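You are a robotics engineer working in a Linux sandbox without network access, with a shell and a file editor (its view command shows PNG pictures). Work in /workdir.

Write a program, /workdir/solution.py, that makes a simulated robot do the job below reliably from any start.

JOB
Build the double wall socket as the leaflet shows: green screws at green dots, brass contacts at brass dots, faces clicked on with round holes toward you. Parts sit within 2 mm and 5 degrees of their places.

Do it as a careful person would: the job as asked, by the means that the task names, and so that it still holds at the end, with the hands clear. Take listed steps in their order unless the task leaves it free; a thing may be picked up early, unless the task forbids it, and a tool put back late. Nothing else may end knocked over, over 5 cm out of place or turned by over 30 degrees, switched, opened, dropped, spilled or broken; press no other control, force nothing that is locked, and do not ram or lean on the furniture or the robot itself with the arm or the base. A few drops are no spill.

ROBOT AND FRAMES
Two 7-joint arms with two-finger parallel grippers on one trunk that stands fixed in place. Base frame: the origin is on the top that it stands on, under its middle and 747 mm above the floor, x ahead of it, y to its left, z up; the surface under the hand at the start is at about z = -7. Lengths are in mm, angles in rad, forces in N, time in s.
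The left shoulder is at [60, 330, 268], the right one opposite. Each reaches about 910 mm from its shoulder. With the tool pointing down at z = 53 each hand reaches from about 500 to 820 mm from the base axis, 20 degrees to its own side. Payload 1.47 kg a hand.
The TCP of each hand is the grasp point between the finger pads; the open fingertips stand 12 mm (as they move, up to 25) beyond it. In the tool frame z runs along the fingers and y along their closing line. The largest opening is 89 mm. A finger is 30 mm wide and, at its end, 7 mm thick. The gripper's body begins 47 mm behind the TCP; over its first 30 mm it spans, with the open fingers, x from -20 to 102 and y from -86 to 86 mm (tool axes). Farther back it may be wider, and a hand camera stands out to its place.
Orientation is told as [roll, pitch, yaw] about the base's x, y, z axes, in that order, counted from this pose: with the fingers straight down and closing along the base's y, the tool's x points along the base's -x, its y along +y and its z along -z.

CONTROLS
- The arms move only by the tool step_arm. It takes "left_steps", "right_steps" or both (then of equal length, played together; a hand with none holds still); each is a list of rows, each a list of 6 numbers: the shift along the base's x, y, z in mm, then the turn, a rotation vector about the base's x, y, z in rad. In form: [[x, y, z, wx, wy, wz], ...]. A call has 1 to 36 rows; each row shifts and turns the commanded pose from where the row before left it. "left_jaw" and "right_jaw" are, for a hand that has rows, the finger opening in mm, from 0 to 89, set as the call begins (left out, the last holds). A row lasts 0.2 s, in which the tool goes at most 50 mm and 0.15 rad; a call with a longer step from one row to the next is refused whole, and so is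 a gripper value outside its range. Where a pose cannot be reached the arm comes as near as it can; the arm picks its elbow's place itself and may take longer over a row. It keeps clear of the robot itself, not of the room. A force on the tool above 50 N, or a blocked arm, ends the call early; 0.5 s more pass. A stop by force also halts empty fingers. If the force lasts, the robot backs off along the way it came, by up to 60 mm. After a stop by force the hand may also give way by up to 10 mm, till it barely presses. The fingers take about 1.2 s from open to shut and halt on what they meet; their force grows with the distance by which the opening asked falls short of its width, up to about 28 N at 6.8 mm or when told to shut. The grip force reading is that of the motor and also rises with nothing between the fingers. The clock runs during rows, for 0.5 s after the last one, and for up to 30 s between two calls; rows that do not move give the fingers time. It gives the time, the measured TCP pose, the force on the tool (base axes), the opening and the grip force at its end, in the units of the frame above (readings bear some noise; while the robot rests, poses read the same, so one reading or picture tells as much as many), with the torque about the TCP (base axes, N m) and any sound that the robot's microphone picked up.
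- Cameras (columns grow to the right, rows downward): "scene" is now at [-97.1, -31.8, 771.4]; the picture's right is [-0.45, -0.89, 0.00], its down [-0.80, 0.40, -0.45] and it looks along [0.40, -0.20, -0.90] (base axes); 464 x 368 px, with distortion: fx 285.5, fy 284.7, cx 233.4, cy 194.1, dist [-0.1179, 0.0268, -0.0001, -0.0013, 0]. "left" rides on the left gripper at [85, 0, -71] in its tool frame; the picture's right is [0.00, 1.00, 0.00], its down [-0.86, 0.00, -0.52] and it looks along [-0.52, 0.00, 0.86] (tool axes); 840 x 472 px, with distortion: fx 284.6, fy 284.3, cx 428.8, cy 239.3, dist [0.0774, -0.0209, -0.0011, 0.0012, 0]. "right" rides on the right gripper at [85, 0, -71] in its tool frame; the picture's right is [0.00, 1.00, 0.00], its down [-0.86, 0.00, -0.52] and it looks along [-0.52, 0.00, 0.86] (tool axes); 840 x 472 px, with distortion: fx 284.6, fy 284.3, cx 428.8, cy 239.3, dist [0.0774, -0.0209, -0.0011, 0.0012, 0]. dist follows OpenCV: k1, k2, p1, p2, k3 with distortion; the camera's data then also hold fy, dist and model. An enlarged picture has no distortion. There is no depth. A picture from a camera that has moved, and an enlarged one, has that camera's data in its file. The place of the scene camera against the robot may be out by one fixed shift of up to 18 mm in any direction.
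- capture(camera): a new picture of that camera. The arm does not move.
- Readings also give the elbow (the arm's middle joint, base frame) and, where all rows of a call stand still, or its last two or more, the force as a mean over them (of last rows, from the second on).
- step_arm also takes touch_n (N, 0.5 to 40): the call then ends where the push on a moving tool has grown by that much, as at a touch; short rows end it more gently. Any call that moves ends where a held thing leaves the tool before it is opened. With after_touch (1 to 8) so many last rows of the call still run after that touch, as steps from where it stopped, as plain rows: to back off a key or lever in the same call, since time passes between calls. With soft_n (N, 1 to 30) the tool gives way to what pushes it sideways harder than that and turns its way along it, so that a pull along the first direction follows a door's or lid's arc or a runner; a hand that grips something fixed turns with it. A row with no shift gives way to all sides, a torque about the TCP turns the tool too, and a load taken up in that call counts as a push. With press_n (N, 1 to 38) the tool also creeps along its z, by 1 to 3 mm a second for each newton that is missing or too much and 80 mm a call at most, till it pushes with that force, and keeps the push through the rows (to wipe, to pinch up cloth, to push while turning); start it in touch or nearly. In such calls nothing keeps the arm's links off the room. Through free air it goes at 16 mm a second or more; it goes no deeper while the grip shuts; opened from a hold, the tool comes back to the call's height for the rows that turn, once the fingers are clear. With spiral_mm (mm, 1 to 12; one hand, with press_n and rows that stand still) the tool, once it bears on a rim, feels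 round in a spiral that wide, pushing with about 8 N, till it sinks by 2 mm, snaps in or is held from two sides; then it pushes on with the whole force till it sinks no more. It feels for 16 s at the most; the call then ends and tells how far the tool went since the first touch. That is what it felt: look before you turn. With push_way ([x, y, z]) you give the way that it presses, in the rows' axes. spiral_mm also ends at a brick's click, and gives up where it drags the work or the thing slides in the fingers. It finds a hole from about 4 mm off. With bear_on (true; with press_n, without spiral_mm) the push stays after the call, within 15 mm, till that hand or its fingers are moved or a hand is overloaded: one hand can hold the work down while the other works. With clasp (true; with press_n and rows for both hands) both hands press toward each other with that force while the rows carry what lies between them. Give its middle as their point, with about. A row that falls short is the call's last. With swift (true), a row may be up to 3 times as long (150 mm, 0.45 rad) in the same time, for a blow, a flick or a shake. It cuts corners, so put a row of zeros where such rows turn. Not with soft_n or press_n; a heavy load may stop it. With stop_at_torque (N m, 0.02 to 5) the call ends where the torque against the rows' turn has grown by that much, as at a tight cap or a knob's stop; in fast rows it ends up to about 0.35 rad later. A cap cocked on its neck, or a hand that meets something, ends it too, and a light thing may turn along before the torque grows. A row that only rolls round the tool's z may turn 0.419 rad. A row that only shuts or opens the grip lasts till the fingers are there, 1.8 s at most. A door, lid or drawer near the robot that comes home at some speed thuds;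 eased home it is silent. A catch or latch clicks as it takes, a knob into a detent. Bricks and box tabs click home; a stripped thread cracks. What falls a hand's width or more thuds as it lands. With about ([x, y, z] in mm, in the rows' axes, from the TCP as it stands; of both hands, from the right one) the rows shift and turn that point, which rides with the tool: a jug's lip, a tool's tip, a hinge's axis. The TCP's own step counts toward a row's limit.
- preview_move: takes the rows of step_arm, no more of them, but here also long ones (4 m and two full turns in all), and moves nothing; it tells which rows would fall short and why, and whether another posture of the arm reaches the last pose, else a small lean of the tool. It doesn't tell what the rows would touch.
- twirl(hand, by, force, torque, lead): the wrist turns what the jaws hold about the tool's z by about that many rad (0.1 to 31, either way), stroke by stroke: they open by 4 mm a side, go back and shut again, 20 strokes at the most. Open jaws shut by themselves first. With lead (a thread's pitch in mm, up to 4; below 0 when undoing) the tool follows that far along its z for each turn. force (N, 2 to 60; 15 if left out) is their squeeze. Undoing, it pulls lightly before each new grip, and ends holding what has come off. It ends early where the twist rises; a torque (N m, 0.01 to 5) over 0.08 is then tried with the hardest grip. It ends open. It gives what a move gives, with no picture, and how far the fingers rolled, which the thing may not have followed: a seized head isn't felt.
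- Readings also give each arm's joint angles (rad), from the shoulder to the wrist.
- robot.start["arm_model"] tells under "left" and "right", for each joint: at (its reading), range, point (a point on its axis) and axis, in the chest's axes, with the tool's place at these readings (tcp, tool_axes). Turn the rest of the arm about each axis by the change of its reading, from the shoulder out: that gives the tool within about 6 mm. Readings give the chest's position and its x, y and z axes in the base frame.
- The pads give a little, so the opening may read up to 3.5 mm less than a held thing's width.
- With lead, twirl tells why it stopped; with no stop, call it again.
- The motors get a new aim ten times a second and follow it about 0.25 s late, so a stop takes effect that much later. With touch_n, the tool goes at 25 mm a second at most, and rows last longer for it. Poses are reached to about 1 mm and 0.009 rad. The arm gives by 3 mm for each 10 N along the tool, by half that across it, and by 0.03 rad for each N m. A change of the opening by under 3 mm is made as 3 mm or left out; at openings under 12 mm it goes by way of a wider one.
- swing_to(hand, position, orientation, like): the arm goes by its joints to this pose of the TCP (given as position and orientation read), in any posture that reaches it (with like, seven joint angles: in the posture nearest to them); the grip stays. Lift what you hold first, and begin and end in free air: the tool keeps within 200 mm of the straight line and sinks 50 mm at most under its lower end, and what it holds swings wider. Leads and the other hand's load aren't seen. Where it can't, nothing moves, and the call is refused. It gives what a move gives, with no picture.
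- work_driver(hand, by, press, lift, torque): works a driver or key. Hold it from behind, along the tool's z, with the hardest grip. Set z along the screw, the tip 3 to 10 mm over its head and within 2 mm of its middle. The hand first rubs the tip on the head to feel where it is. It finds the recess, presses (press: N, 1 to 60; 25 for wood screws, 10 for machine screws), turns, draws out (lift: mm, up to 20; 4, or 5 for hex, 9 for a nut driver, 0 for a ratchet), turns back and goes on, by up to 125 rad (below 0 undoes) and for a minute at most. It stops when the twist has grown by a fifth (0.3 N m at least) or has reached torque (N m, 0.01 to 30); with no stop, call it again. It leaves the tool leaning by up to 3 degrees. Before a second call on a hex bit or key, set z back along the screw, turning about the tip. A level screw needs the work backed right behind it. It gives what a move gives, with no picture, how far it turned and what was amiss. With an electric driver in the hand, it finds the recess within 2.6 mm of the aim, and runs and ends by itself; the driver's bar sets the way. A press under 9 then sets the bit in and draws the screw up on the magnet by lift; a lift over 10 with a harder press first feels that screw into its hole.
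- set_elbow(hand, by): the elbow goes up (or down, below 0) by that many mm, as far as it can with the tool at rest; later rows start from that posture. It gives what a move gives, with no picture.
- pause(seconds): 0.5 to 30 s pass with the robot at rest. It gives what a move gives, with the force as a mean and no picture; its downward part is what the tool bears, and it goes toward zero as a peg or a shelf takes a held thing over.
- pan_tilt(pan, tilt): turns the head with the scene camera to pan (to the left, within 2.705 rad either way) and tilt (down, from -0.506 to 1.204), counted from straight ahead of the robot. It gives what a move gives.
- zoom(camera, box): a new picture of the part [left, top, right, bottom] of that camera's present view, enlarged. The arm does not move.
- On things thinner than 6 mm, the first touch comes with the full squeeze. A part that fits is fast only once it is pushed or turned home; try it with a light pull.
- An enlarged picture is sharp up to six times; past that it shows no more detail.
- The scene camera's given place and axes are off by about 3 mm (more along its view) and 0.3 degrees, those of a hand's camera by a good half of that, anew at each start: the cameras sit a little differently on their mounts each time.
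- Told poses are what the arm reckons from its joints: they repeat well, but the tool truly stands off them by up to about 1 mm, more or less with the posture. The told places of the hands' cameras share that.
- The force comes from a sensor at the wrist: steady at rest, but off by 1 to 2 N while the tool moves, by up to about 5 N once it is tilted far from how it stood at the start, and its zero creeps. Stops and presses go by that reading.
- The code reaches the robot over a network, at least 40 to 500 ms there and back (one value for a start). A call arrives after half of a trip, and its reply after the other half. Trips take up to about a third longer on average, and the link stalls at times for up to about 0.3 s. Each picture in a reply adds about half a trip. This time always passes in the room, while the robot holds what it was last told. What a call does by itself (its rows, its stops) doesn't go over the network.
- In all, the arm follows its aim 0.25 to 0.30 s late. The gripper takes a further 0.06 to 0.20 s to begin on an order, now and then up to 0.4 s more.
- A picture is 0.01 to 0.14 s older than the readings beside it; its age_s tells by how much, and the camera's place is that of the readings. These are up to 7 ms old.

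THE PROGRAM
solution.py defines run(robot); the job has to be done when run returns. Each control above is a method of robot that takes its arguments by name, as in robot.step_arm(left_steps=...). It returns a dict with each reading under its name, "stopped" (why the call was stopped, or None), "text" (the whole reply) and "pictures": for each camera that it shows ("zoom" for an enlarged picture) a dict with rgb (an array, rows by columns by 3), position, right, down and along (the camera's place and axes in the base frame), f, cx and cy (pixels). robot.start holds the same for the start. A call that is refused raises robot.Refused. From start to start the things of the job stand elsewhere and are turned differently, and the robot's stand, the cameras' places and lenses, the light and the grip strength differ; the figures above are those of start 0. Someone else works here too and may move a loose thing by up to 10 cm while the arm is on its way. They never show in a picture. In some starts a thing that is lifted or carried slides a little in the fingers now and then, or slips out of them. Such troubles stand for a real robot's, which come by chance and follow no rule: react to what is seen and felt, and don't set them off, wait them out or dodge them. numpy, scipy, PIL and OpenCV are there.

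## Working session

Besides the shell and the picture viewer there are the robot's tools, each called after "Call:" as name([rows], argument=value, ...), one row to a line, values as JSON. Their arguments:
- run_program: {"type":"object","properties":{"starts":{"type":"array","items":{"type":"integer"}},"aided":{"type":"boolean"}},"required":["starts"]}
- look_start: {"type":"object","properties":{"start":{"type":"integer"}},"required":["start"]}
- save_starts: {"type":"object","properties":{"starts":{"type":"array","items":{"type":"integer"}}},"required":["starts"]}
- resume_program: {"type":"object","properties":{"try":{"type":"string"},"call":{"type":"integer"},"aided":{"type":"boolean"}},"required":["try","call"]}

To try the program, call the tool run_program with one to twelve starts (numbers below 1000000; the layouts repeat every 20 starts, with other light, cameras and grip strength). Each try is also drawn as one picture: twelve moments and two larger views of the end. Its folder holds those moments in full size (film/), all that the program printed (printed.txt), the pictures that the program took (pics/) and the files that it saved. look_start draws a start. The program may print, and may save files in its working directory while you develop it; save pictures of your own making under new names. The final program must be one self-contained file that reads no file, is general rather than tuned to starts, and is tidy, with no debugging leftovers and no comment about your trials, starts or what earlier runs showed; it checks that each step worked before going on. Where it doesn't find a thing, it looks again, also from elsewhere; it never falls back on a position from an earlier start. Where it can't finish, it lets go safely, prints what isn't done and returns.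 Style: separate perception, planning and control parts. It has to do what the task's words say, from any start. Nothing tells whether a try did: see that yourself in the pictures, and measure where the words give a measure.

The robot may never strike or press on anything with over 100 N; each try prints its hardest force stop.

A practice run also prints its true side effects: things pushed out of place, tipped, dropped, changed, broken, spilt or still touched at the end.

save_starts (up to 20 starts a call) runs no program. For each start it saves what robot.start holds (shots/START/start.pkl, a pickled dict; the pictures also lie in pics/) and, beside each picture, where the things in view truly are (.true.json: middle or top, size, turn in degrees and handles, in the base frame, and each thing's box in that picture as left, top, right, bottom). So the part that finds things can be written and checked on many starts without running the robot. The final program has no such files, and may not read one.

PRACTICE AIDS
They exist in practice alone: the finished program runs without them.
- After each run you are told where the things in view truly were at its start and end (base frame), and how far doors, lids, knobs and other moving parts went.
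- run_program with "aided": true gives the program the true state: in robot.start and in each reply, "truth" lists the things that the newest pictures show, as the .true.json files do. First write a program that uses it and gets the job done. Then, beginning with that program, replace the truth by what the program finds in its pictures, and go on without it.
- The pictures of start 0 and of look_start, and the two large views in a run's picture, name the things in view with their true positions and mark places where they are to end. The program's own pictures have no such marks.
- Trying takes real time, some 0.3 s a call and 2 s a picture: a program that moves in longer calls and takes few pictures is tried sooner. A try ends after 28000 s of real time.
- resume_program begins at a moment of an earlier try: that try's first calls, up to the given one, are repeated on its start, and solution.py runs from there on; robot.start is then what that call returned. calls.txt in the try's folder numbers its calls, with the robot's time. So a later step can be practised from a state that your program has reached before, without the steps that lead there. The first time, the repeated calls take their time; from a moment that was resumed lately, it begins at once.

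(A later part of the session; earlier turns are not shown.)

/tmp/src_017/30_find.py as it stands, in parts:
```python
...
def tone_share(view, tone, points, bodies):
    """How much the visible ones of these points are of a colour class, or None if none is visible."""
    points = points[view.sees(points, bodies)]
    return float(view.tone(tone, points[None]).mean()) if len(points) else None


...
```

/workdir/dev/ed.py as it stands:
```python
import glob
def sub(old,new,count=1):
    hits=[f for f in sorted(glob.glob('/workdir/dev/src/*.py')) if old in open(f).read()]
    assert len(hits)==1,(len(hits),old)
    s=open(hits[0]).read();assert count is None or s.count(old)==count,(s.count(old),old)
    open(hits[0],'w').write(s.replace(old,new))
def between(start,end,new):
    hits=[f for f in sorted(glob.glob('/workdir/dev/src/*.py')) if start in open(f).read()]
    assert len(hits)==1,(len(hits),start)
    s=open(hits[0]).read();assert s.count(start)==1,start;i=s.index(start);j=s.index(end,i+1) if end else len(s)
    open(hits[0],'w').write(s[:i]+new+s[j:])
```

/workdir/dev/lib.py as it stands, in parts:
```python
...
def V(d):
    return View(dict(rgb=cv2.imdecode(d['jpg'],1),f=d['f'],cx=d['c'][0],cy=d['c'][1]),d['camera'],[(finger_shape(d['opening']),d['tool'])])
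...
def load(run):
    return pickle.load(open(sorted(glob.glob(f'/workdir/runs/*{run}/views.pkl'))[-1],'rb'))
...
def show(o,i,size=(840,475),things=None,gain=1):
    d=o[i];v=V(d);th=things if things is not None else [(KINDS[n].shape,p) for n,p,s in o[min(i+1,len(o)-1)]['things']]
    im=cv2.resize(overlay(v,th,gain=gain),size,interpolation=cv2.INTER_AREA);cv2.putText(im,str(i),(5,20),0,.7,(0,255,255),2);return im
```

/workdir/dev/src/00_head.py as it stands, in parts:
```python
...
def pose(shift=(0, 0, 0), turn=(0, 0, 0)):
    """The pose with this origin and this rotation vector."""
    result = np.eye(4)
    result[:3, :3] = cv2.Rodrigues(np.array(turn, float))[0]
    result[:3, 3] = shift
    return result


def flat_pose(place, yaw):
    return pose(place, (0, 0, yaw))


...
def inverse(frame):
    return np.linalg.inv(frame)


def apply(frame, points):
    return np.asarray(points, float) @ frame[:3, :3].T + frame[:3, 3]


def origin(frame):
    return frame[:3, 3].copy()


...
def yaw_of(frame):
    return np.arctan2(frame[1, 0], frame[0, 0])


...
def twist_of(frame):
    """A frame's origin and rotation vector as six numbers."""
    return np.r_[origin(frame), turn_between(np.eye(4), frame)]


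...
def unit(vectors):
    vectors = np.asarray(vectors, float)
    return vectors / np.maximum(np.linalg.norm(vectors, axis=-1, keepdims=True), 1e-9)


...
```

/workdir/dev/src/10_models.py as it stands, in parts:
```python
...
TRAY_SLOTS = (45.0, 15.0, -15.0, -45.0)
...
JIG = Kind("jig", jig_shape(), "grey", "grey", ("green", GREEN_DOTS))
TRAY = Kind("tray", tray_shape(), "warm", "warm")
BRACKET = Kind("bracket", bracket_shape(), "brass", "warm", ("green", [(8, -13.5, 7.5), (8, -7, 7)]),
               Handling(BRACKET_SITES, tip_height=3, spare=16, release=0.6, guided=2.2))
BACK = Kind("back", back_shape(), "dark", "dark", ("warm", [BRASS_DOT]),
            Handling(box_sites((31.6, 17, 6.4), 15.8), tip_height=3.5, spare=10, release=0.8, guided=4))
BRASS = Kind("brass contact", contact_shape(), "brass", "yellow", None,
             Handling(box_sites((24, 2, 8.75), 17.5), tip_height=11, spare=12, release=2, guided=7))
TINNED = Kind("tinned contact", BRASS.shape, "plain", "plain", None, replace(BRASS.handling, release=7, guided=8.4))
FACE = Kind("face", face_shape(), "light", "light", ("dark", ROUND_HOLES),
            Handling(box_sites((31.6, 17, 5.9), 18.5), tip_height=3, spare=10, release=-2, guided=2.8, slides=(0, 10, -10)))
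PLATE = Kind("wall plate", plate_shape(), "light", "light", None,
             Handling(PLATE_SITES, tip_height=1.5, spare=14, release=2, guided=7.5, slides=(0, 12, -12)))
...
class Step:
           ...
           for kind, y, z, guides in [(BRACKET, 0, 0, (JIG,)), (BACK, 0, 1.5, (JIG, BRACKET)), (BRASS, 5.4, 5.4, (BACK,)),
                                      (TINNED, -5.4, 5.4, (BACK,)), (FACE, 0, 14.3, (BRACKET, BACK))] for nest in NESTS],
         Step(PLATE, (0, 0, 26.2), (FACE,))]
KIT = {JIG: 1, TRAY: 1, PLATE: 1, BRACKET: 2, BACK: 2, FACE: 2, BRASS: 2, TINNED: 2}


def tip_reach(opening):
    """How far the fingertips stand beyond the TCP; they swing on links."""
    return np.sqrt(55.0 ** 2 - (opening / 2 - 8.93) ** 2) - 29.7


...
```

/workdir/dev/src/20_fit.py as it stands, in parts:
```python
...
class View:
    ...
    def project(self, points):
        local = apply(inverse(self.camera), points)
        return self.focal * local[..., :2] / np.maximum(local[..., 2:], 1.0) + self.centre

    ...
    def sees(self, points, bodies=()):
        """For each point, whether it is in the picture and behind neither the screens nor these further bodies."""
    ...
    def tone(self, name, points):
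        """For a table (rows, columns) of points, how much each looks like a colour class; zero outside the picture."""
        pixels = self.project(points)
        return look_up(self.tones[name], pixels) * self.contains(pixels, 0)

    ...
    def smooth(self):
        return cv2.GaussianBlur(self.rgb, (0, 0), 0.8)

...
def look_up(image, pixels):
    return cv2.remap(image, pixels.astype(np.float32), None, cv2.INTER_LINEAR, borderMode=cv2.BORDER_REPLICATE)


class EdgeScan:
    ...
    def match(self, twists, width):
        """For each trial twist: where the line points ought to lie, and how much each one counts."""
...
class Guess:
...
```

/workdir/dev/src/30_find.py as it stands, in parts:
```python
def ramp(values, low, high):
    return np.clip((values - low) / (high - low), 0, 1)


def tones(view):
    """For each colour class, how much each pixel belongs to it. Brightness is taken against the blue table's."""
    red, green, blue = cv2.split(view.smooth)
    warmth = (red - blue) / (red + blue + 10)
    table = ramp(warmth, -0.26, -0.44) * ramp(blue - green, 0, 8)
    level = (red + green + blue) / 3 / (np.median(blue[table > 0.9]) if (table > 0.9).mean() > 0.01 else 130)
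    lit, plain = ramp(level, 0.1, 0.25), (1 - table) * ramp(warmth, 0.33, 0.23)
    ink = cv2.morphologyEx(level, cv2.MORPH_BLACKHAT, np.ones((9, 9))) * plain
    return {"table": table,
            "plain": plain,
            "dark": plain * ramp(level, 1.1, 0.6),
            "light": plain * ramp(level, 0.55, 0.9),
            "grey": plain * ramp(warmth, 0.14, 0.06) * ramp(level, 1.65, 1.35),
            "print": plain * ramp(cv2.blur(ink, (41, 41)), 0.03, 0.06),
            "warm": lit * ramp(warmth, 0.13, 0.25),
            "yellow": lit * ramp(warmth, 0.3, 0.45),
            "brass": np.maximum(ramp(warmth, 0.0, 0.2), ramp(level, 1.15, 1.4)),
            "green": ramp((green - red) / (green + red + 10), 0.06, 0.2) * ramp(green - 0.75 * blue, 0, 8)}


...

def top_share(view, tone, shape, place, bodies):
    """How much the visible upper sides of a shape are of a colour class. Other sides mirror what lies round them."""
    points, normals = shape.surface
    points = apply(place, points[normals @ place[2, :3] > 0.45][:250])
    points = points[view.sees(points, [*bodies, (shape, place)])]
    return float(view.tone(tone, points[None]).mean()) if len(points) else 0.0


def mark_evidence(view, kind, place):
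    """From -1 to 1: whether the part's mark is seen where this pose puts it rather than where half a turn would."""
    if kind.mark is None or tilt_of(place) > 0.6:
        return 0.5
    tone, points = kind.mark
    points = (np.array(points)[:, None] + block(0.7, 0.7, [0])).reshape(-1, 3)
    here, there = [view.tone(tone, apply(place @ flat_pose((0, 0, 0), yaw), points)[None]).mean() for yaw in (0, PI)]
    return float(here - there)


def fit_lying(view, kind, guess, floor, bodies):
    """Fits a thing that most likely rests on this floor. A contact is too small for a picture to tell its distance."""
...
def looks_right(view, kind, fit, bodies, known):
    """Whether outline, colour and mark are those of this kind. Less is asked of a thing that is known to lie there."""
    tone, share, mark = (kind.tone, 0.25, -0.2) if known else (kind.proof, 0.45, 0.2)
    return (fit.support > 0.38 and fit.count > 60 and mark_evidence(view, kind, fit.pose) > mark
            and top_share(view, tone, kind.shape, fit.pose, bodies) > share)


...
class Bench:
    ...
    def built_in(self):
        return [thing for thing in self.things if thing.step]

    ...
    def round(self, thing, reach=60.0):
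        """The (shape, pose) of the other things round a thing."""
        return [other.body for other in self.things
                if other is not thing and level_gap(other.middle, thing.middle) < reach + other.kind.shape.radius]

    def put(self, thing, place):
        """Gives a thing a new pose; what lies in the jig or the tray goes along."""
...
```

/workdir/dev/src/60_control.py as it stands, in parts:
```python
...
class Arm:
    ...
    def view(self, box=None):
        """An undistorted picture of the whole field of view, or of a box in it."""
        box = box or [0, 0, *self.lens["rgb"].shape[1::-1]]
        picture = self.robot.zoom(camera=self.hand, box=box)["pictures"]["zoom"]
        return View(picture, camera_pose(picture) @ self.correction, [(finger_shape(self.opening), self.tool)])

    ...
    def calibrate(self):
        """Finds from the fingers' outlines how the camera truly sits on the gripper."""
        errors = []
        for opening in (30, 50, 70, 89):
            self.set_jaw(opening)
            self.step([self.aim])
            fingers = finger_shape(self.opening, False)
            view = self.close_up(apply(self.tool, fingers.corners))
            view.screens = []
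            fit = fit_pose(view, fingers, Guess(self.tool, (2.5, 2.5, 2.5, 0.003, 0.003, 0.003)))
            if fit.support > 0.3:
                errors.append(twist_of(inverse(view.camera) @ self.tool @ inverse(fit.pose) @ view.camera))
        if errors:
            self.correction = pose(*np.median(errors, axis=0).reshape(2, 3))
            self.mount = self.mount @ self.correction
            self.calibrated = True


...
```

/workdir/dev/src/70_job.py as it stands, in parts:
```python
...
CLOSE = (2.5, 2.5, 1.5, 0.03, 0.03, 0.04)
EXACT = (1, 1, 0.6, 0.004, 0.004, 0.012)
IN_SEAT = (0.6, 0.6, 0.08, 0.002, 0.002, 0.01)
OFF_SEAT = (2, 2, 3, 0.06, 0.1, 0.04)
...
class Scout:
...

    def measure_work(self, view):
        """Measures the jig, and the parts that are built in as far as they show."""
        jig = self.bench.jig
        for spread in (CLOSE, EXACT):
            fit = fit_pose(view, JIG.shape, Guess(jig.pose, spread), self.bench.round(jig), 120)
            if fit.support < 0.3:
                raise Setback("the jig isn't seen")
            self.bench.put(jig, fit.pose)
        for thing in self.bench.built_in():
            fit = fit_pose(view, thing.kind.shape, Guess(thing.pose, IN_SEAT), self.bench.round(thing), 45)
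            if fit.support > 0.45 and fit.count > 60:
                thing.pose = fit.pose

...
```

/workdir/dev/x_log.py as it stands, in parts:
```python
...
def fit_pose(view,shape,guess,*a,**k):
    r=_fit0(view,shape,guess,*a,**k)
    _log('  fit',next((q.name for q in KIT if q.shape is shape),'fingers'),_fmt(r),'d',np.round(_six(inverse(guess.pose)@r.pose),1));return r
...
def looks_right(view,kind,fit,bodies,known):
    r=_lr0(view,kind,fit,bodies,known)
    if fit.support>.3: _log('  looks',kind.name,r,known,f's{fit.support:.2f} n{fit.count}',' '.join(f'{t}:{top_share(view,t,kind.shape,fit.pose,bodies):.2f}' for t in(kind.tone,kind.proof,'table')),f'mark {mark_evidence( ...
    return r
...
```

View /workdir/view/a.png

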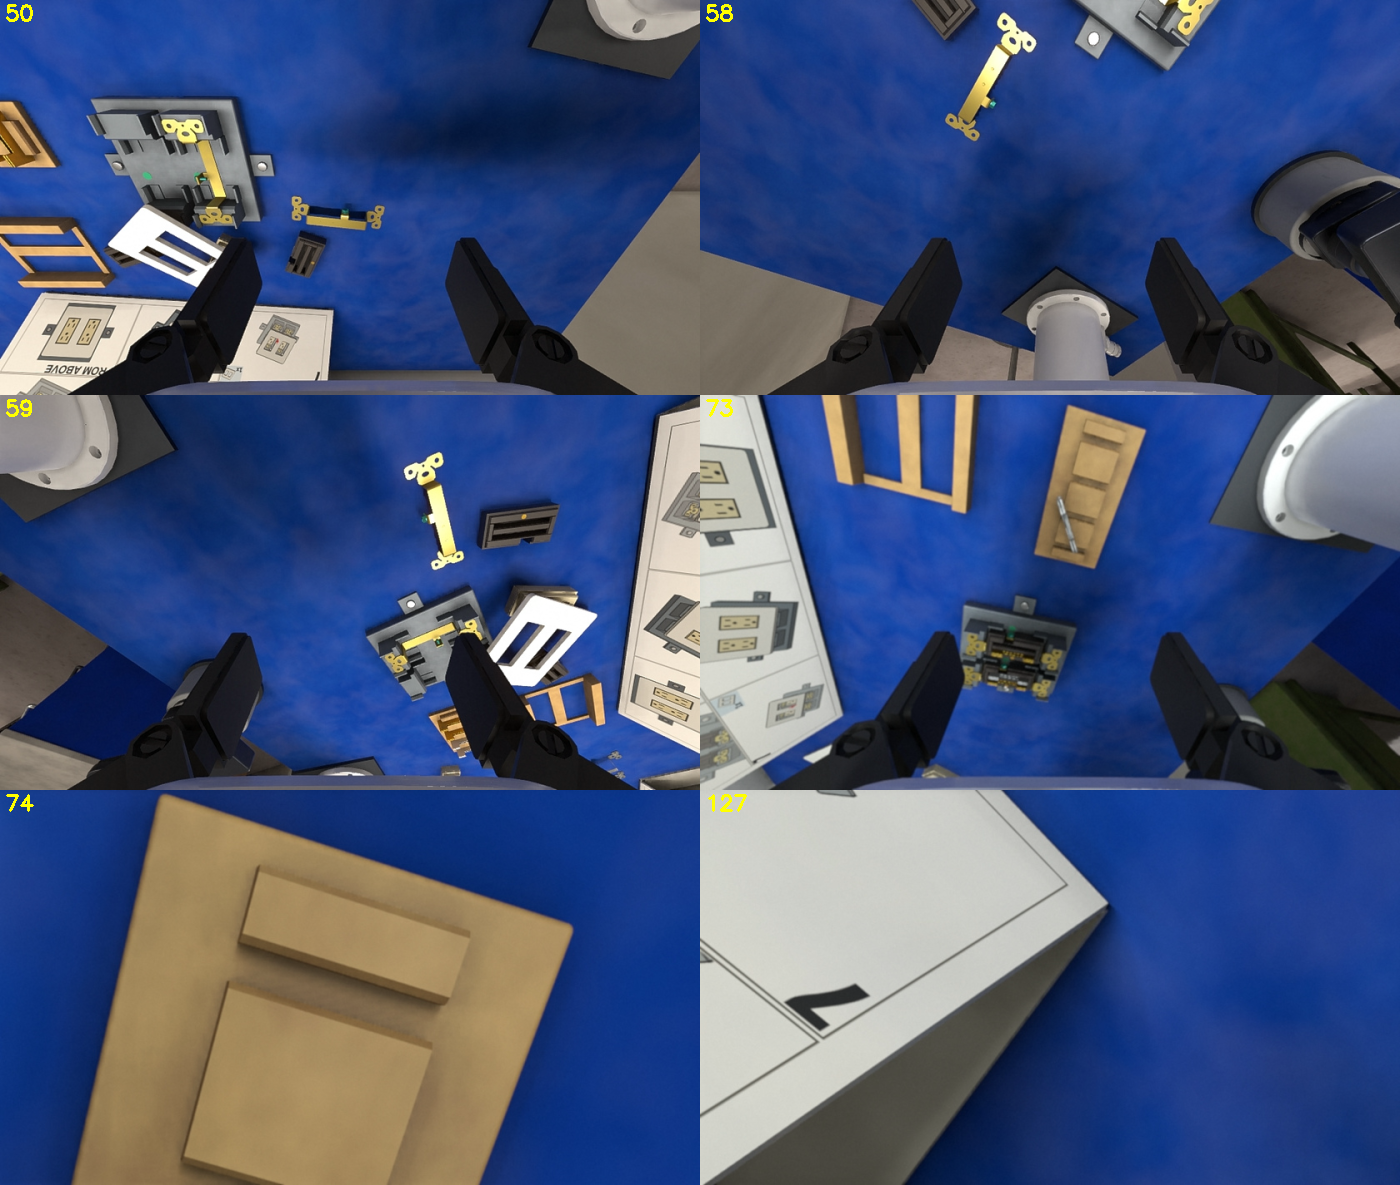

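```bash
cd /workdir/dev; cat > t.py <<'E'
from lib import *
ims=[];out=[]
for run in sorted(glob.glob('/workdir/runs/01[78]_*')):
    o=pickle.load(open(run+'/views.pkl','rb'))
    tr=[p for d in o for n,p,s in d['things'] if n=='tray']
    if not tr: continue
    tray=tr[0];done={}
    for i,d in enumerate(o):
        if d['f']<900: continue
        v=V(d)
        for k,y in enumerate(TRAY_SLOTS):
            sl=tray@pose((0,y,0));uv=v.project(apply(sl,BRASS.shape.middle))
            near_=d['tool'][2,3]<200
            if np.abs(uv-[v.rgb.shape[1]/2,v.rgb.shape[0]/2]).max()<40 and (k,near_) not in done:
                f=fit_lying(v,BRASS,Guess(sl,CLOSE,2),tray[2,3],[(TRAY.shape,tray)])
                if f.support<.5: continue
                done[k,near_]=1
                P,N=BRASS.shape.surface;P=apply(f.pose,P);N=N@f.pose[:3,:3].T
                w=np.maximum((N*unit(origin(v.camera)-P)).sum(1),0)*v.sees(P,[(BRASS.shape,f.pose),(TRAY.shape,tray)])
                c=look_up(v.smooth,v.project(P)[None])[0]
                out.append((run[-11:],k,near_,c[w>0],w[w>0],N[w>0],d['jpg'],i))
                wood=np.median(v.smooth[v.tones['warm']>.9],axis=0)
                m=(c*w[:,None]).sum(0)/w.sum();wm=(c[:,0]-c[:,2])/(c[:,0]+c[:,2]+10)
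                top=N[:,2]>.45
                print(run[-11:],k,int(near_),f's{f.support:.2f}',m.round(),f'warm {(wm*w).sum()/w.sum():.2f} top {(wm*w*top).sum()/(w*top).sum():.2f} wood {(wood[0]-wood[2])/(wood[0]+wood[2]+10):.2f}',np.percentile(wm[w>.3],[10,50,90]))
E
python3 t.py | sort -k2,2 -k3,3 | cut -c1-100 | awk '{print}' | head -90
```

```text
/017_start3 0 0 s0.58 [147. 119.  76.] warm 0.40 top 0.19 wood 0.28 [0.07 0.16 0.31]
/017_start7 0 0 s0.55 [138. 127. 106.] warm 0.14 top -0.03 wood 0.26 [-0.04  0.21  0.24]
017_start10 0 0 s0.51 [194. 188. 177.] warm 0.05 top 0.05 wood 0.34 [0.02 0.04 0.06]
017_start12 0 0 s0.57 [137. 136. 130.] warm 0.04 top -0.00 wood 0.28 [-0.01 -0.01  0.03]
017_start19 0 0 s0.60 [134.  90.  25.] warm 0.69 top 0.46 wood 0.33 [0.47 0.74 0.81]
018_start21 0 0 s0.66 [110.  98.  84.] warm 0.16 top 0.04 wood 0.31 [0.01 0.03 0.14]
018_start23 0 0 s0.56 [125. 101.  51.] warm 0.49 top 0.38 wood 0.25 [0.17 0.28 0.78]
018_start25 0 0 s0.59 [141. 113.  61.] warm 0.45 top 0.32 wood 0.31 [0.16 0.25 0.62]
018_start29 0 0 s0.67 [143.  99.  37.] warm 0.65 top 0.21 wood 0.31 [0.28 0.75 0.81]
018_start30 0 0 s0.67 [155. 163. 170.] warm -0.05 top -0.05 wood 0.25 [-0.08 -0.06 -0.01]
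018_start33 0 0 s0.66 [164. 144. 120.] warm 0.16 top -0.00 wood 0.27 [-0.02  0.21  0.24]
018_start38 0 0 s0.68 [135. 124. 105.] warm 0.15 top 0.01 wood 0.26 [-0.05  0.22  0.26]
/017_start7 0 1 s0.71 [68. 72. 72.] warm -0.03 top -0.03 wood 0.31 [-0.06 -0.03  0.07]
/017_start8 0 1 s0.67 [81. 55. 15.] warm 0.65 top 0.66 wood 0.35 [0.48 0.62 0.81]
017_start10 0 1 s0.72 [115. 113. 106.] warm 0.04 top 0.02 wood 0.35 [-0.02  0.05  0.12]
017_start12 0 1 s0.69 [72. 69. 65.] warm 0.05 top 0.02 wood 0.33 [-0.01  0.02  0.1 ]
017_start19 0 1 s0.78 [106.  78.  28.] warm 0.56 top 0.54 wood 0.34 [0.47 0.55 0.77]
018_start20 0 1 s0.65 [172. 158. 146.] warm 0.10 top 0.02 wood 0.29 [0.01 0.02 0.04]
018_start21 0 1 s0.74 [68. 66. 65.] warm 0.01 top 0.00 wood 0.34 [-0.04  0.01  0.1 ]
018_start23 0 1 s0.72 [81. 58. 20.] warm 0.60 top 0.60 wood 0.28 [0.42 0.55 0.77]
018_start30 0 1 s0.72 [66. 66. 66.] warm -0.00 top -0.01 wood 0.31 [-0.03 -0.    0.07]
018_start33 0 1 s0.71 [193. 191. 190.] warm 0.02 top -0.01 wood 0.26 [-0.03 -0.    0.  ]
018_start38 0 1 s0.69 [73. 75. 76.] warm -0.02 top -0.03 wood 0.30 [-0.06 -0.02  0.08]
/017_start3 1 0 s0.61 [143. 112.  66.] warm 0.45 top 0.17 wood 0.28 [0.06 0.17 0.27]
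/017_start7 1 0 s0.55 [128. 119. 100.] warm 0.14 top -0.02 wood 0.26 [-0.04  0.21  0.23]
017_start10 1 0 s0.53 [189. 181. 167.] warm 0.07 top 0.05 wood 0.34 [0.02 0.04 0.06]
017_start12 1 0 s0.67 [162. 156. 144.] warm 0.07 top 0.01 wood 0.27 [-0.01 -0.    0.04]
017_start19 1 0 s0.60 [146.  98.  26.] warm 0.70 top 0.37 wood 0.32 [0.38 0.8  0.83]
018_start20 1 0 s0.57 [171. 141. 110.] warm 0.22 top 0.05 wood 0.28 [0.03 0.26 0.28]
018_start21 1 0 s0.63 [116. 103.  90.] warm 0.15 top 0.04 wood 0.31 [0.   0.04 0.1 ]
018_start23 1 0 s0.57 [108.  85.  41.] warm 0.51 top 0.30 wood 0.24 [0.16 0.25 0.49]
018_start25 1 0 s0.59 [120.  93.  49.] warm 0.50 top 0.26 wood 0.31 [0.15 0.22 0.39]
018_start29 1 0 s0.64 [137.  94.  30.] warm 0.68 top 0.29 wood 0.31 [0.33 0.81 0.83]
018_start30 1 0 s0.56 [150. 155. 158.] warm -0.02 top -0.04 wood 0.25 [-0.08 -0.04 -0.  ]
018_start33 1 0 s0.60 [156. 137. 114.] warm 0.16 top 0.02 wood 0.27 [-0.01  0.22  0.24]
018_start38 1 0 s0.67 [121. 113.  98.] warm 0.13 top 0.01 wood 0.26 [-0.05  0.21  0.25]
/017_start7 1 1 s0.66 [64. 67. 66.] warm -0.02 top -0.03 wood 0.29 [-0.05 -0.02  0.05]
/017_start8 1 1 s0.71 [86. 59. 17.] warm 0.65 top 0.66 wood 0.34 [0.48 0.62 0.81]
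017_start10 1 1 s0.74 [103.  99.  92.] warm 0.06 top 0.04 wood 0.35 [-0.01  0.05  0.11]
017_start12 1 1 s0.74 [86. 84. 82.] warm 0.02 top 0.02 wood 0.33 [-0.01  0.02  0.08]
017_start19 1 1 s0.73 [108.  80.  28.] warm 0.56 top 0.54 wood 0.33 [0.46 0.56 0.73]
018_start20 1 1 s0.61 [160. 149. 141.] warm 0.08 top 0.03 wood 0.30 [0.01 0.02 0.05]
018_start21 1 1 s0.70 [75. 73. 72.] warm 0.02 top 0.01 wood 0.31 [-0.02  0.02  0.11]
018_start23 1 1 s0.69 [72. 52. 17.] warm 0.59 top 0.60 wood 0.28 [0.42 0.55 0.77]
018_start30 1 1 s0.71 [75. 74. 74.] warm 0.00 top -0.01 wood 0.31 [-0.03 -0.    0.08]
018_start33 1 1 s0.77 [ 98.  99. 103.] warm -0.02 top -0.03 wood 0.29 [-0.05 -0.03  0.03]
018_start38 1 1 s0.72 [77. 79. 79.] warm -0.02 top -0.03 wood 0.29 [-0.06 -0.02  0.05]
/017_start3 2 0 s0.64 [132. 119. 106.] warm 0.14 top 0.05 wood 0.28 [0.01 0.04 0.08]
/017_start7 2 0 s0.60 [128.  98.  38.] warm 0.59 top 0.22 wood 0.26 [0.24 0.75 0.78]
/017_start8 2 0 s0.61 [135. 113.  90.] warm 0.21 top 0.05 wood 0.33 [0.03 0.27 0.31]
017_start10 2 0 s0.60 [181. 147.  88.] warm 0.38 top 0.25 wood 0.33 [0.11 0.23 0.48]
017_start12 2 0 s0.67 [145. 113.  61.] warm 0.48 top 0.16 wood 0.27 [0.07 0.17 0.25]
017_start19 2 0 s0.60 [150. 128. 100.] warm 0.20 top 0.06 wood 0.33 [0.03 0.26 0.28]
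018_start20 2 0 s0.68 [179. 117.  33.] warm 0.69 top 0.33 wood 0.28 [0.34 0.8  0.83]
018_start21 2 0 s0.64 [115.  80.  28.] warm 0.61 top 0.57 wood 0.31 [0.44 0.54 0.8 ]
018_start23 2 0 s0.65 [115. 112. 109.] warm 0.04 top 0.01 wood 0.24 [-0.02 -0.    0.04]
018_start25 2 0 s0.64 [116. 107.  97.] warm 0.12 top 0.03 wood 0.31 [0.   0.02 0.06]
018_start29 2 0 s0.64 [153. 130. 103.] warm 0.21 top 0.04 wood 0.31 [0.01 0.28 0.3 ]
018_start30 2 0 s0.65 [125. 107.  46.] warm 0.48 top 0.40 wood 0.25 [0.31 0.38 0.52]
018_start33 2 0 s0.64 [158. 109.  32.] warm 0.66 top 0.37 wood 0.27 [0.4  0.76 0.79]
018_start38 2 0 s0.68 [113.  87.  39.] warm 0.59 top 0.18 wood 0.26 [0.27 0.72 0.8 ]
/017_start7 2 1 s0.59 [133.  89.  25.] warm 0.70 top 0.38 wood 0.32 [0.32 0.82 0.84]
/017_start8 2 1 s0.65 [86. 82. 77.] warm 0.06 top 0.05 wood 0.35 [0.03 0.05 0.1 ]
017_start10 2 1 s0.74 [98. 73. 27.] warm 0.55 top 0.53 wood 0.34 [0.46 0.57 0.77]
017_start12 2 1 s0.76 [69. 48. 15.] warm 0.63 top 0.64 wood 0.33 [0.46 0.61 0.8 ]
017_start19 2 1 s0.72 [124. 119. 111.] warm 0.06 top 0.04 wood 0.34 [0.04 0.05 0.15]
018_start20 2 1 s0.64 [181. 151.  96.] warm 0.40 top 0.29 wood 0.30 [0.06 0.22 0.65]
018_start21 2 1 s0.72 [57. 38. 12.] warm 0.60 top 0.60 wood 0.32 [0.47 0.6  0.72]
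018_start23 2 1 s0.66 [108.  98.  92.] warm 0.08 top -0.03 wood 0.26 [-0.07  0.13  0.2 ]
018_start25 2 1 s0.60 [124. 105.  83.] warm 0.20 top 0.05 wood 0.32 [0.02 0.26 0.29]
018_start30 2 1 s0.71 [58. 40. 13.] warm 0.60 top 0.60 wood 0.30 [0.44 0.59 0.75]
018_start33 2 1 s0.72 [78. 56. 19.] warm 0.60 top 0.61 wood 0.29 [0.44 0.56 0.77]
018_start38 2 1 s0.72 [68. 50. 16.] warm 0.60 top 0.61 wood 0.28 [0.46 0.56 0.75]
/017_start3 3 0 s0.54 [142. 124. 108.] warm 0.16 top 0.04 wood 0.28 [-0.    0.23  0.3 ]
/017_start7 3 0 s0.58 [124.  95.  43.] warm 0.56 top 0.15 wood 0.26 [0.18 0.7  0.73]
/017_start8 3 0 s0.59 [134. 112.  89.] warm 0.21 top 0.04 wood 0.33 [0.03 0.27 0.31]
017_start10 3 0 s0.61 [173. 132.  69.] warm 0.49 top 0.22 wood 0.34 [0.1  0.22 0.32]
017_start12 3 0 s0.64 [154. 116.  54.] warm 0.55 top 0.18 wood 0.27 [0.33 0.63 0.87]
018_start20 3 0 s0.63 [164. 109.  35.] warm 0.65 top 0.35 wood 0.29 [0.36 0.7  0.8 ]
018_start21 3 0 s0.59 [116.  83.  28.] warm 0.60 top 0.61 wood 0.31 [0.45 0.59 0.79]
018_start23 3 0 s0.54 [110. 105. 102.] warm 0.06 top 0.00 wood 0.25 [-0.08  0.1   0.2 ]
018_start25 3 0 s0.59 [125. 114. 101.] warm 0.14 top 0.03 wood 0.31 [0.   0.23 0.27]
018_start29 3 0 s0.63 [142. 121.  96.] warm 0.20 top 0.00 wood 0.32 [0.01 0.27 0.3 ]
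018_start30 3 0 s0.62 [128. 104.  41.] warm 0.54 top 0.41 wood 0.25 [0.33 0.38 0.49]
018_start33 3 0 s0.63 [155. 109.  36.] warm 0.64 top 0.35 wood 0.27 [0.38 0.7  0.77]
018_start38 3 0 s0.66 [114.  90.  47.] warm 0.52 top 0.16 wood 0.26 [0.26 0.62 0.85]
/017_start7 3 1 s0.57 [70. 50. 15.] warm 0.61 top 0.51 wood 0.30 [0.51 0.64 0.76]
/017_start8 3 1 s0.69 [86. 81. 76.] warm 0.06 top 0.05 wood 0.36 [0.04 0.05 0.1 ]
017_start10 3 1 s0.72 [98. 75. 28.] warm 0.54 top 0.51 wood 0.35 [0.46 0.57 0.77]
017_start12 3 1 s0.75 [94. 67. 19.] warm 0.65 top 0.66 wood 0.33 [0.44 0.62 0.82]
```

```bash
cd /workdir/dev; cat > t.py <<'E'
import glob,re,collections,numpy as np
R=collections.defaultdict(list)
for f in sorted(glob.glob('/workdir/runs/018_*/log.txt')):
    best={}
    for l in open(f):
        m=re.match(r'\s*\d+\s+\S+ v(\d+)\s+looks (.*) (True|False) (True|False) s(\S+) n(\d+) (.*)',l)
        if m and m[3]=='True':
            k=(m[1],m[2],m[4]);best[k]=max(best.get(k,(0,)),(float(m[5]),f[-15:-8],m[1]))
    for k,v in best.items(): R[k[1:]].append(v)
for k,v in sorted(R.items()):
    v.sort();print(k,len(v),v[:4],np.median([x[0] for x in v]))
E
python3 t.py; grep -h "<feel\|>insert" /workdir/runs/018_*/log.txt | awk '/>insert/{if(n)print k,n,t; k=$5" "$6;n=0;t=0} /<feel/{n++; if($5=="True")t++}' | sed 's/(0,.* \([0-9]* [0-9]*\)$/ \1/' | sort | uniq -c | sort -k2 | head -40
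```

```text
('back', 'False') 17 [(0.56, 'start38', '55'), (0.57, 'start30', '59'), (0.62, 'start25', '12'), (0.64, 'start30', '46')] 0.69
('back', 'True') 18 [(0.65, 'start23', '66'), (0.65, 'start38', '51'), (0.66, 'start20', '48'), (0.67, 'start25', '63')] 0.69
('bracket', 'False') 20 [(0.39, 'start29', '57'), (0.44, 'start29', '56'), (0.6, 'start25', '22'), (0.61, 'start25', '8')] 0.67
('bracket', 'True') 17 [(0.69, 'start33', '41'), (0.7, 'start25', '54'), (0.7, 'start38', '39'), (0.71, 'start38', '42')] 0.73
('brass contact', 'False') 13 [(0.55, 'start23', '126'), (0.56, 'start23', '127'), (0.59, 'start20', '38'), (0.59, 'start21', '23')] 0.61
('brass contact', 'True') 15 [(0.69, 'start20', '55'), (0.7, 'start20', '61'), (0.72, 'start20', '57'), (0.72, 'start23', '141')] 0.74
('face', 'False') 30 [(0.7, 'start23', '72'), (0.71, 'start23', '135'), (0.71, 'start23', '38'), (0.72, 'start25', '315')] 0.79
('face', 'True') 13 [(0.77, 'start20', '81'), (0.78, 'start23', '152'), (0.81, 'start20', '78'), (0.81, 'start21', '68')] 0.82
('jig', 'False') 8 [(0.66, 'start25', '5'), (0.68, 'start33', '5'), (0.69, 'start23', '5'), (0.7, 'start20', '5')] 0.7
('tinned contact', 'False') 35 [(0.44, 'start38', '127'), (0.45, 'start21', '59'), (0.47, 'start38', '81'), (0.49, 'start38', '101')] 0.61
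('tinned contact', 'True') 16 [(0.38, 'start21', '61'), (0.64, 'start20', '73'), (0.66, 'start33', '69'), (0.67, 'start20', '67')] 0.71
('tray', 'False') 20 [(0.41, 'start21', '94'), (0.42, 'start21', '85'), (0.42, 'start25', '125'), (0.42, 'start25', '242')] 0.5
('tray', 'True') 26 [(0.5, 'start21', '60'), (0.53, 'start21', '56'), (0.53, 'start21', '64'), (0.55, 'start21', '52')] 0.59
('wall plate', 'False') 15 [(0.79, 'start25', '126'), (0.79, 'start25', '243'), (0.8, 'start30', '20'), (0.81, 'start21', '6')] 0.83
('wall plate', 'True') 11 [(0.79, 'start30', '90'), (0.86, 'start23', '46'), (0.86, 'start25', '45'), (0.87, 'start21', '77')] 0.87
      1  3 1
      2 back 1 0
     10 back 2 0
      1 back 3 0
      2 back 4 1
      1 back 4 2
      1 bracket 1 0
     13 bracket 2 0
      1 bracket 2 1
      1 bracket 6 4
      7 brass contact 2 0
      1 brass contact 2 1
      2 brass contact 3 0
      2 brass contact 4 1
      4 face 3 2
      1 face 4 3
      2 face 5 3
      1 face 6 4
      1 face 7 4
      9 tinned contact 2 0
      2 tinned contact 4 1
      2 wall plate 4 3
      1 wall plate 5 3
      1 wall plate 6 4
```

```bash
cd /workdir/dev; cat > ins.py <<'E'
"""insertion statistics: ins.py run-prefix"""
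import glob,re,sys
for f in sorted(glob.glob(f'/workdir/runs/{sys.argv[1]}_*/log.txt')):
    out=[];cur=None
    for l in open(f):
        if '>insert' in l: cur=[l.split('>insert ')[1][:4],0]
        elif cur and '<feel' in l: cur[1]+=1
        elif cur and ('>let_go' in l or '!insert' in l): out.append(f"{cur[0]}{cur[1]}"+('!' if '!' in l else ''));cur=None
    print(f.split('/')[3],' '.join(out))
E
python3 ins.py 018
```

```text
018_start20 brac1 brac1 back1 back1 bras1 bras1 tinn1 tinn1 face1 face1 wall1
018_start21 brac1 brac1 back1 back1 bras1 bras1 tinn1 tinn1 face1 face1 wall1
018_start23 brac1 brac1 back1 back1 bras1 bras1 tinn1 tinn1 face1
018_start25 brac1 brac1 back1 back1
018_start29 brac3
018_start30 brac1 brac1 back1 back0! back1 bras1 bras1 tinn1 tinn1 face1 face1 wall1
018_start33 brac1 brac1 back1 back1 bras1 bras1 tinn1 tinn1 face1 face1 wall1
018_start38 brac1 brac0! brac1 back1 back0! back1 bras1 bras1 tinn1 tinn0!
```

```bash
cd /workdir/dev; cat > e.py <<'E'
from ed import *
sub("(FACE, 0, 14.3, (BRACKET, BACK))","(FACE, 0, 14.65, (BRACKET, BACK))")
sub("Step(PLATE, (0, 0, 26.2), (FACE,))","Step(PLATE, (0, 0, 26.5), (FACE,))")
sub("errors.append(twist_of(inverse(view.camera) @ self.tool @ inverse(fit.pose) @ view.camera))",
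    "errors.append(twist_of(inverse(view.camera) @ self.tool @ FINGER_SKIN @ inverse(fit.pose) @ view.camera))")
sub('''def tip_reach(opening):''','''FINGER_SKIN = pose((0, 0, 0.5))  # the fingers look this much longer than they feel


def tip_reach(opening):''')
sub("BRASS: 2, TINNED: 2}\n\n\nFINGER","BRASS: 2, TINNED: 2}\n\nFINGER")
# colours
sub('''            "yellow": lit * ramp(warmth, 0.3, 0.45),
''','''            "golden": ramp(warmth, 0.0, 0.6),
            "silver": ramp(warmth, 0.6, 0.0),
''')
sub('"brass", "yellow", None','"brass", "golden", None')
sub('BRASS.shape, "plain", "plain", None','BRASS.shape, "plain", "silver", None')
between("def top_share(","def mark_evidence",'''def tone_share(view, tone, shape, place, bodies):
    """How much what is seen of a shape is of a colour class."""
    points, normals = shape.surface
    points = apply(place, points[:600])
    facing = (normals[:600] @ place[:3, :3].T * unit(origin(view.camera) - points)).sum(1)
    weights = np.maximum(facing, 0) * view.sees(points, [*bodies, (shape, place)])
    return float(view.tone(tone, points[None])[0] @ weights / max(weights.sum(), 1e-6))


''')
sub("and top_share(view","and tone_share(view")
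sub("else (kind.proof, 0.45, 0.2)","else (kind.proof, 0.5, 0.2)")
sub("return (fit.support > 0.38 and fit.count > 60 and mark","return (fit.support > (0.38 if kind is TRAY else 0.5) and fit.count > 60 and mark")
# jig measurement
between("    def measure_work(self, view):","        for thing in self.bench.built_in():\n            fit",'''    def measure_work(self, view):
        """Measures the jig, which is bolted down level, and the parts that are built in as far as they show."""
        jig = self.bench.jig
        for spread in [MEASURED] if self.bench.built_in() else [SURVEYED, MEASURED]:
            guess = Guess(flat_pose(origin(jig.pose), yaw_of(jig.pose)), spread)
            fit = fit_pose(view, JIG.shape, guess, self.bench.round(jig), 120)
            if fit.support > 0.3:
                self.bench.put(jig, fit.pose)
''')
sub("EXACT = (1, 1, 0.6, 0.004, 0.004, 0.012)\n","SURVEYED = (2.5, 2.5, 1.5, 0.002, 0.002, 0.03)\nMEASURED = (1, 1, 0.3, 0.002, 0.002, 0.007)\n")
E
python3 e.py; sed -i 's/top_share/tone_share/' x_log.py; grep -h "measure_work" /workdir/runs/018_start{20,33}/log.txt | cut -c1-95 | awk 'NR%2==1'; grep -h ">take" /workdir/runs/018_start{20,33}/log.txt | cut -c1-40
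```

```text
 114  191.6 v43    >measure_work .
 119  206.0 v44     >measure_work .
 130  230.8 v46    >measure_work .
 135  245.2 v47     >measure_work .
 147  266.4 v49    >measure_work .
 152  280.2 v50     >measure_work .
 167  318.5 v52    >measure_work .
 181  340.7 v53     >measure_work .
 241  443.7 v58    >measure_work .
 246  456.6 v59     >measure_work .
 294  560.6 v64    >measure_work .
 299  573.4 v65     >measure_work .
 339  657.0 v70    >measure_work .
 344  669.1 v71     >measure_work .
 401  769.1 v76    >measure_work .
 406  781.0 v77     >measure_work .
 418  811.0 v79    >measure_work .
 435  840.6 v80     >measure_work .
 461  907.9 v84    >measure_work .
 478  936.1 v85     >measure_work .
 489  956.7 v87    >measure_work .
 509  986.5 v88     >measure_work .
 517  997.9 v89     >measure_work .
 101  120.6 v42    >measure_work .
 106  133.4 v43     >measure_work .
 132  176.9 v48    >measure_work .
 137  190.1 v49     >measure_work .
 149  208.8 v51    >measure_work .
 154  221.7 v52     >measure_work .
 168  258.6 v54    >measure_work .
 173  271.5 v55     >measure_work .
 187  296.8 v58    >measure_work .
 192  308.3 v59     >measure_work .
 205  332.1 v62    >measure_work .
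 210  344.3 v63     >measure_work .
 224  369.2 v66    >measure_work .
 229  379.9 v67     >measure_work .
 269  458.0 v72    >measure_work .
 274  468.3 v73     >measure_work .
 285  490.2 v75    >measure_work .
 303  515.6 v76     >measure_work .
 330  564.5 v80    >measure_work .
 347  589.5 v81     >measure_work .
 362  622.4 v83    >measure_work .
 383  648.1 v84     >measure_work .
  86  128.4 v39    >take right wall plat
 102  171.9 v41   >take right bracket@[3
 119  206.0 v44   >take right bracket@[2
 135  245.2 v47   >take right back@[434.
 152  280.2 v50   >take left back@[111.6
 181  340.7 v53   >take left brass conta
 189  349.2 v53   >take left brass conta
 197  356.4 v53    >take right brass con
 212  378.0 v53    >take right brass con
 228  419.7 v56   >take right brass cont
 246  456.6 v59   >take left brass conta
 256  474.0 v59   >take left brass conta
 263  480.9 v59    >take right brass con
 281  528.7 v62   >take right brass cont
 299  573.4 v65    >take left tinned con
 310  592.5 v65    >take right tinned co
 326  633.5 v68   >take right tinned con
 344  669.1 v71    >take left tinned con
 354  686.9 v71    >take right tinned co
 366  696.9 v71    >take left tinned con
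 372  704.0 v71    >take right tinned co
 388  745.3 v74   >take right tinned con
 406  781.0 v77   >take right face@[445.
 435  840.6 v80    >take right face@[157
 449  877.9 v82   >take right face@[39.8
 478  936.1 v85   >take right wall plate
  89  101.0 v40   >take right bracket@[1
 106  133.4 v43   >take right bracket@[2
 117  144.5 v46   >take left bracket@[25
 137  190.1 v49   >take left back@[410.9
 154  221.7 v52   >take left back@[419.2
 173  271.5 v55   >take left brass conta
 192  308.3 v59   >take left brass conta
 210  344.3 v63   >take left tinned cont
 229  379.9 v67    >take left tinned con
 237  386.6 v67    >take right tinned co
 257  438.1 v70   >take right tinned con
 274  468.3 v73   >take right face@[438.
 303  515.6 v76    >take right face@[1.2
 318  549.0 v78   >take right face@[210.
 347  589.5 v81   >take right wall plate
```

```bash
cd /workdir/dev; for s in 20 33 30; do grep -h "<measure_work\|>take" /workdir/runs/018_start$s/log.txt | awk '/>take/{h=$5} /<measure/{print h,$7,$8,$9,$10,$11,$12}' | awk 'NR%2==1' ; echo; done
```

```text
right [274.14, -183.0, 4.14, -0.03, -0.02, -10.44]
right [273.89, -183.18, 4.04, -0.23, 0.07, -10.45]
right [274.36, -182.83, 4.18, 0.07, 0.06, -10.4]
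left [274.64, -182.32, 3.57, -0.06, 0.24, -10.34]
right [274.22, -182.97, 4.08, 0.08, 0.09, -10.45]
right [274.16, -182.9, 4.07, -0.17, 0.11, -10.41]
right [274.29, -182.87, 3.98, -0.02, 0.06, -10.46]
right [274.18, -182.7, 4.19, -0.25, 0.14, -10.42]
right [273.91, -182.98, 3.9, -0.01, 0.17, -10.4]
right [274.17, -183.01, 3.95, -0.16, 0.35, -10.43]
right [275.05, -183.11, 5.43, -0.08, -1.72, -10.43]
right [274.79, -183.37, 6.89, -1.95, -2.11, -10.55]

right [263.14, -58.09, 4.9, 0.19, 0.15, -13.4]
left [263.29, -58.45, 5.05, 0.04, 0.12, -13.48]
left [264.26, -58.43, 4.76, 0.17, 0.01, -13.4]
left [265.05, -58.17, 4.34, -0.02, 0.09, -13.42]
left [264.39, -58.77, 5.11, 0.25, 0.04, -13.47]
left [264.35, -58.57, 4.88, 0.03, 0.09, -13.45]
left [264.22, -58.65, 4.67, 0.14, 0.06, -13.47]
right [264.05, -58.79, 5.34, -0.17, 0.13, -13.39]
right [264.06, -58.75, 4.76, 0.07, 0.18, -13.32]
right [263.91, -58.96, 4.87, -0.21, 0.51, -13.41]
right [264.71, -59.25, 6.28, -0.03, -1.54, -13.41]

left [296.54, 180.94, 6.86, 0.06, -0.07, -5.28]
left [296.11, 180.59, 7.3, -0.18, -0.02, -5.3]
left [296.13, 181.22, 7.02, 0.12, 0.02, -5.25]
left [296.19, 180.93, 7.06, -0.04, 0.07, -5.29]
left [296.42, 181.15, 7.16, 0.2, 0.02, -5.28]
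left [296.17, 180.84, 7.08, -0.08, 0.05, -5.27]
left [296.23, 180.92, 7.23, 0.09, 0.03, -5.27]
left [296.39, 180.79, 7.32, -0.15, 0.02, -5.3]
left [296.15, 181.09, 7.0, 0.1, 0.08, -5.25]
left [296.44, 180.81, 6.5, -0.18, 0.27, -5.33]
right [295.35, 180.57, 6.72, -0.14, -0.17, -5.19]
right [294.14, 179.45, 6.18, 1.14, 0.86, -5.33]
```

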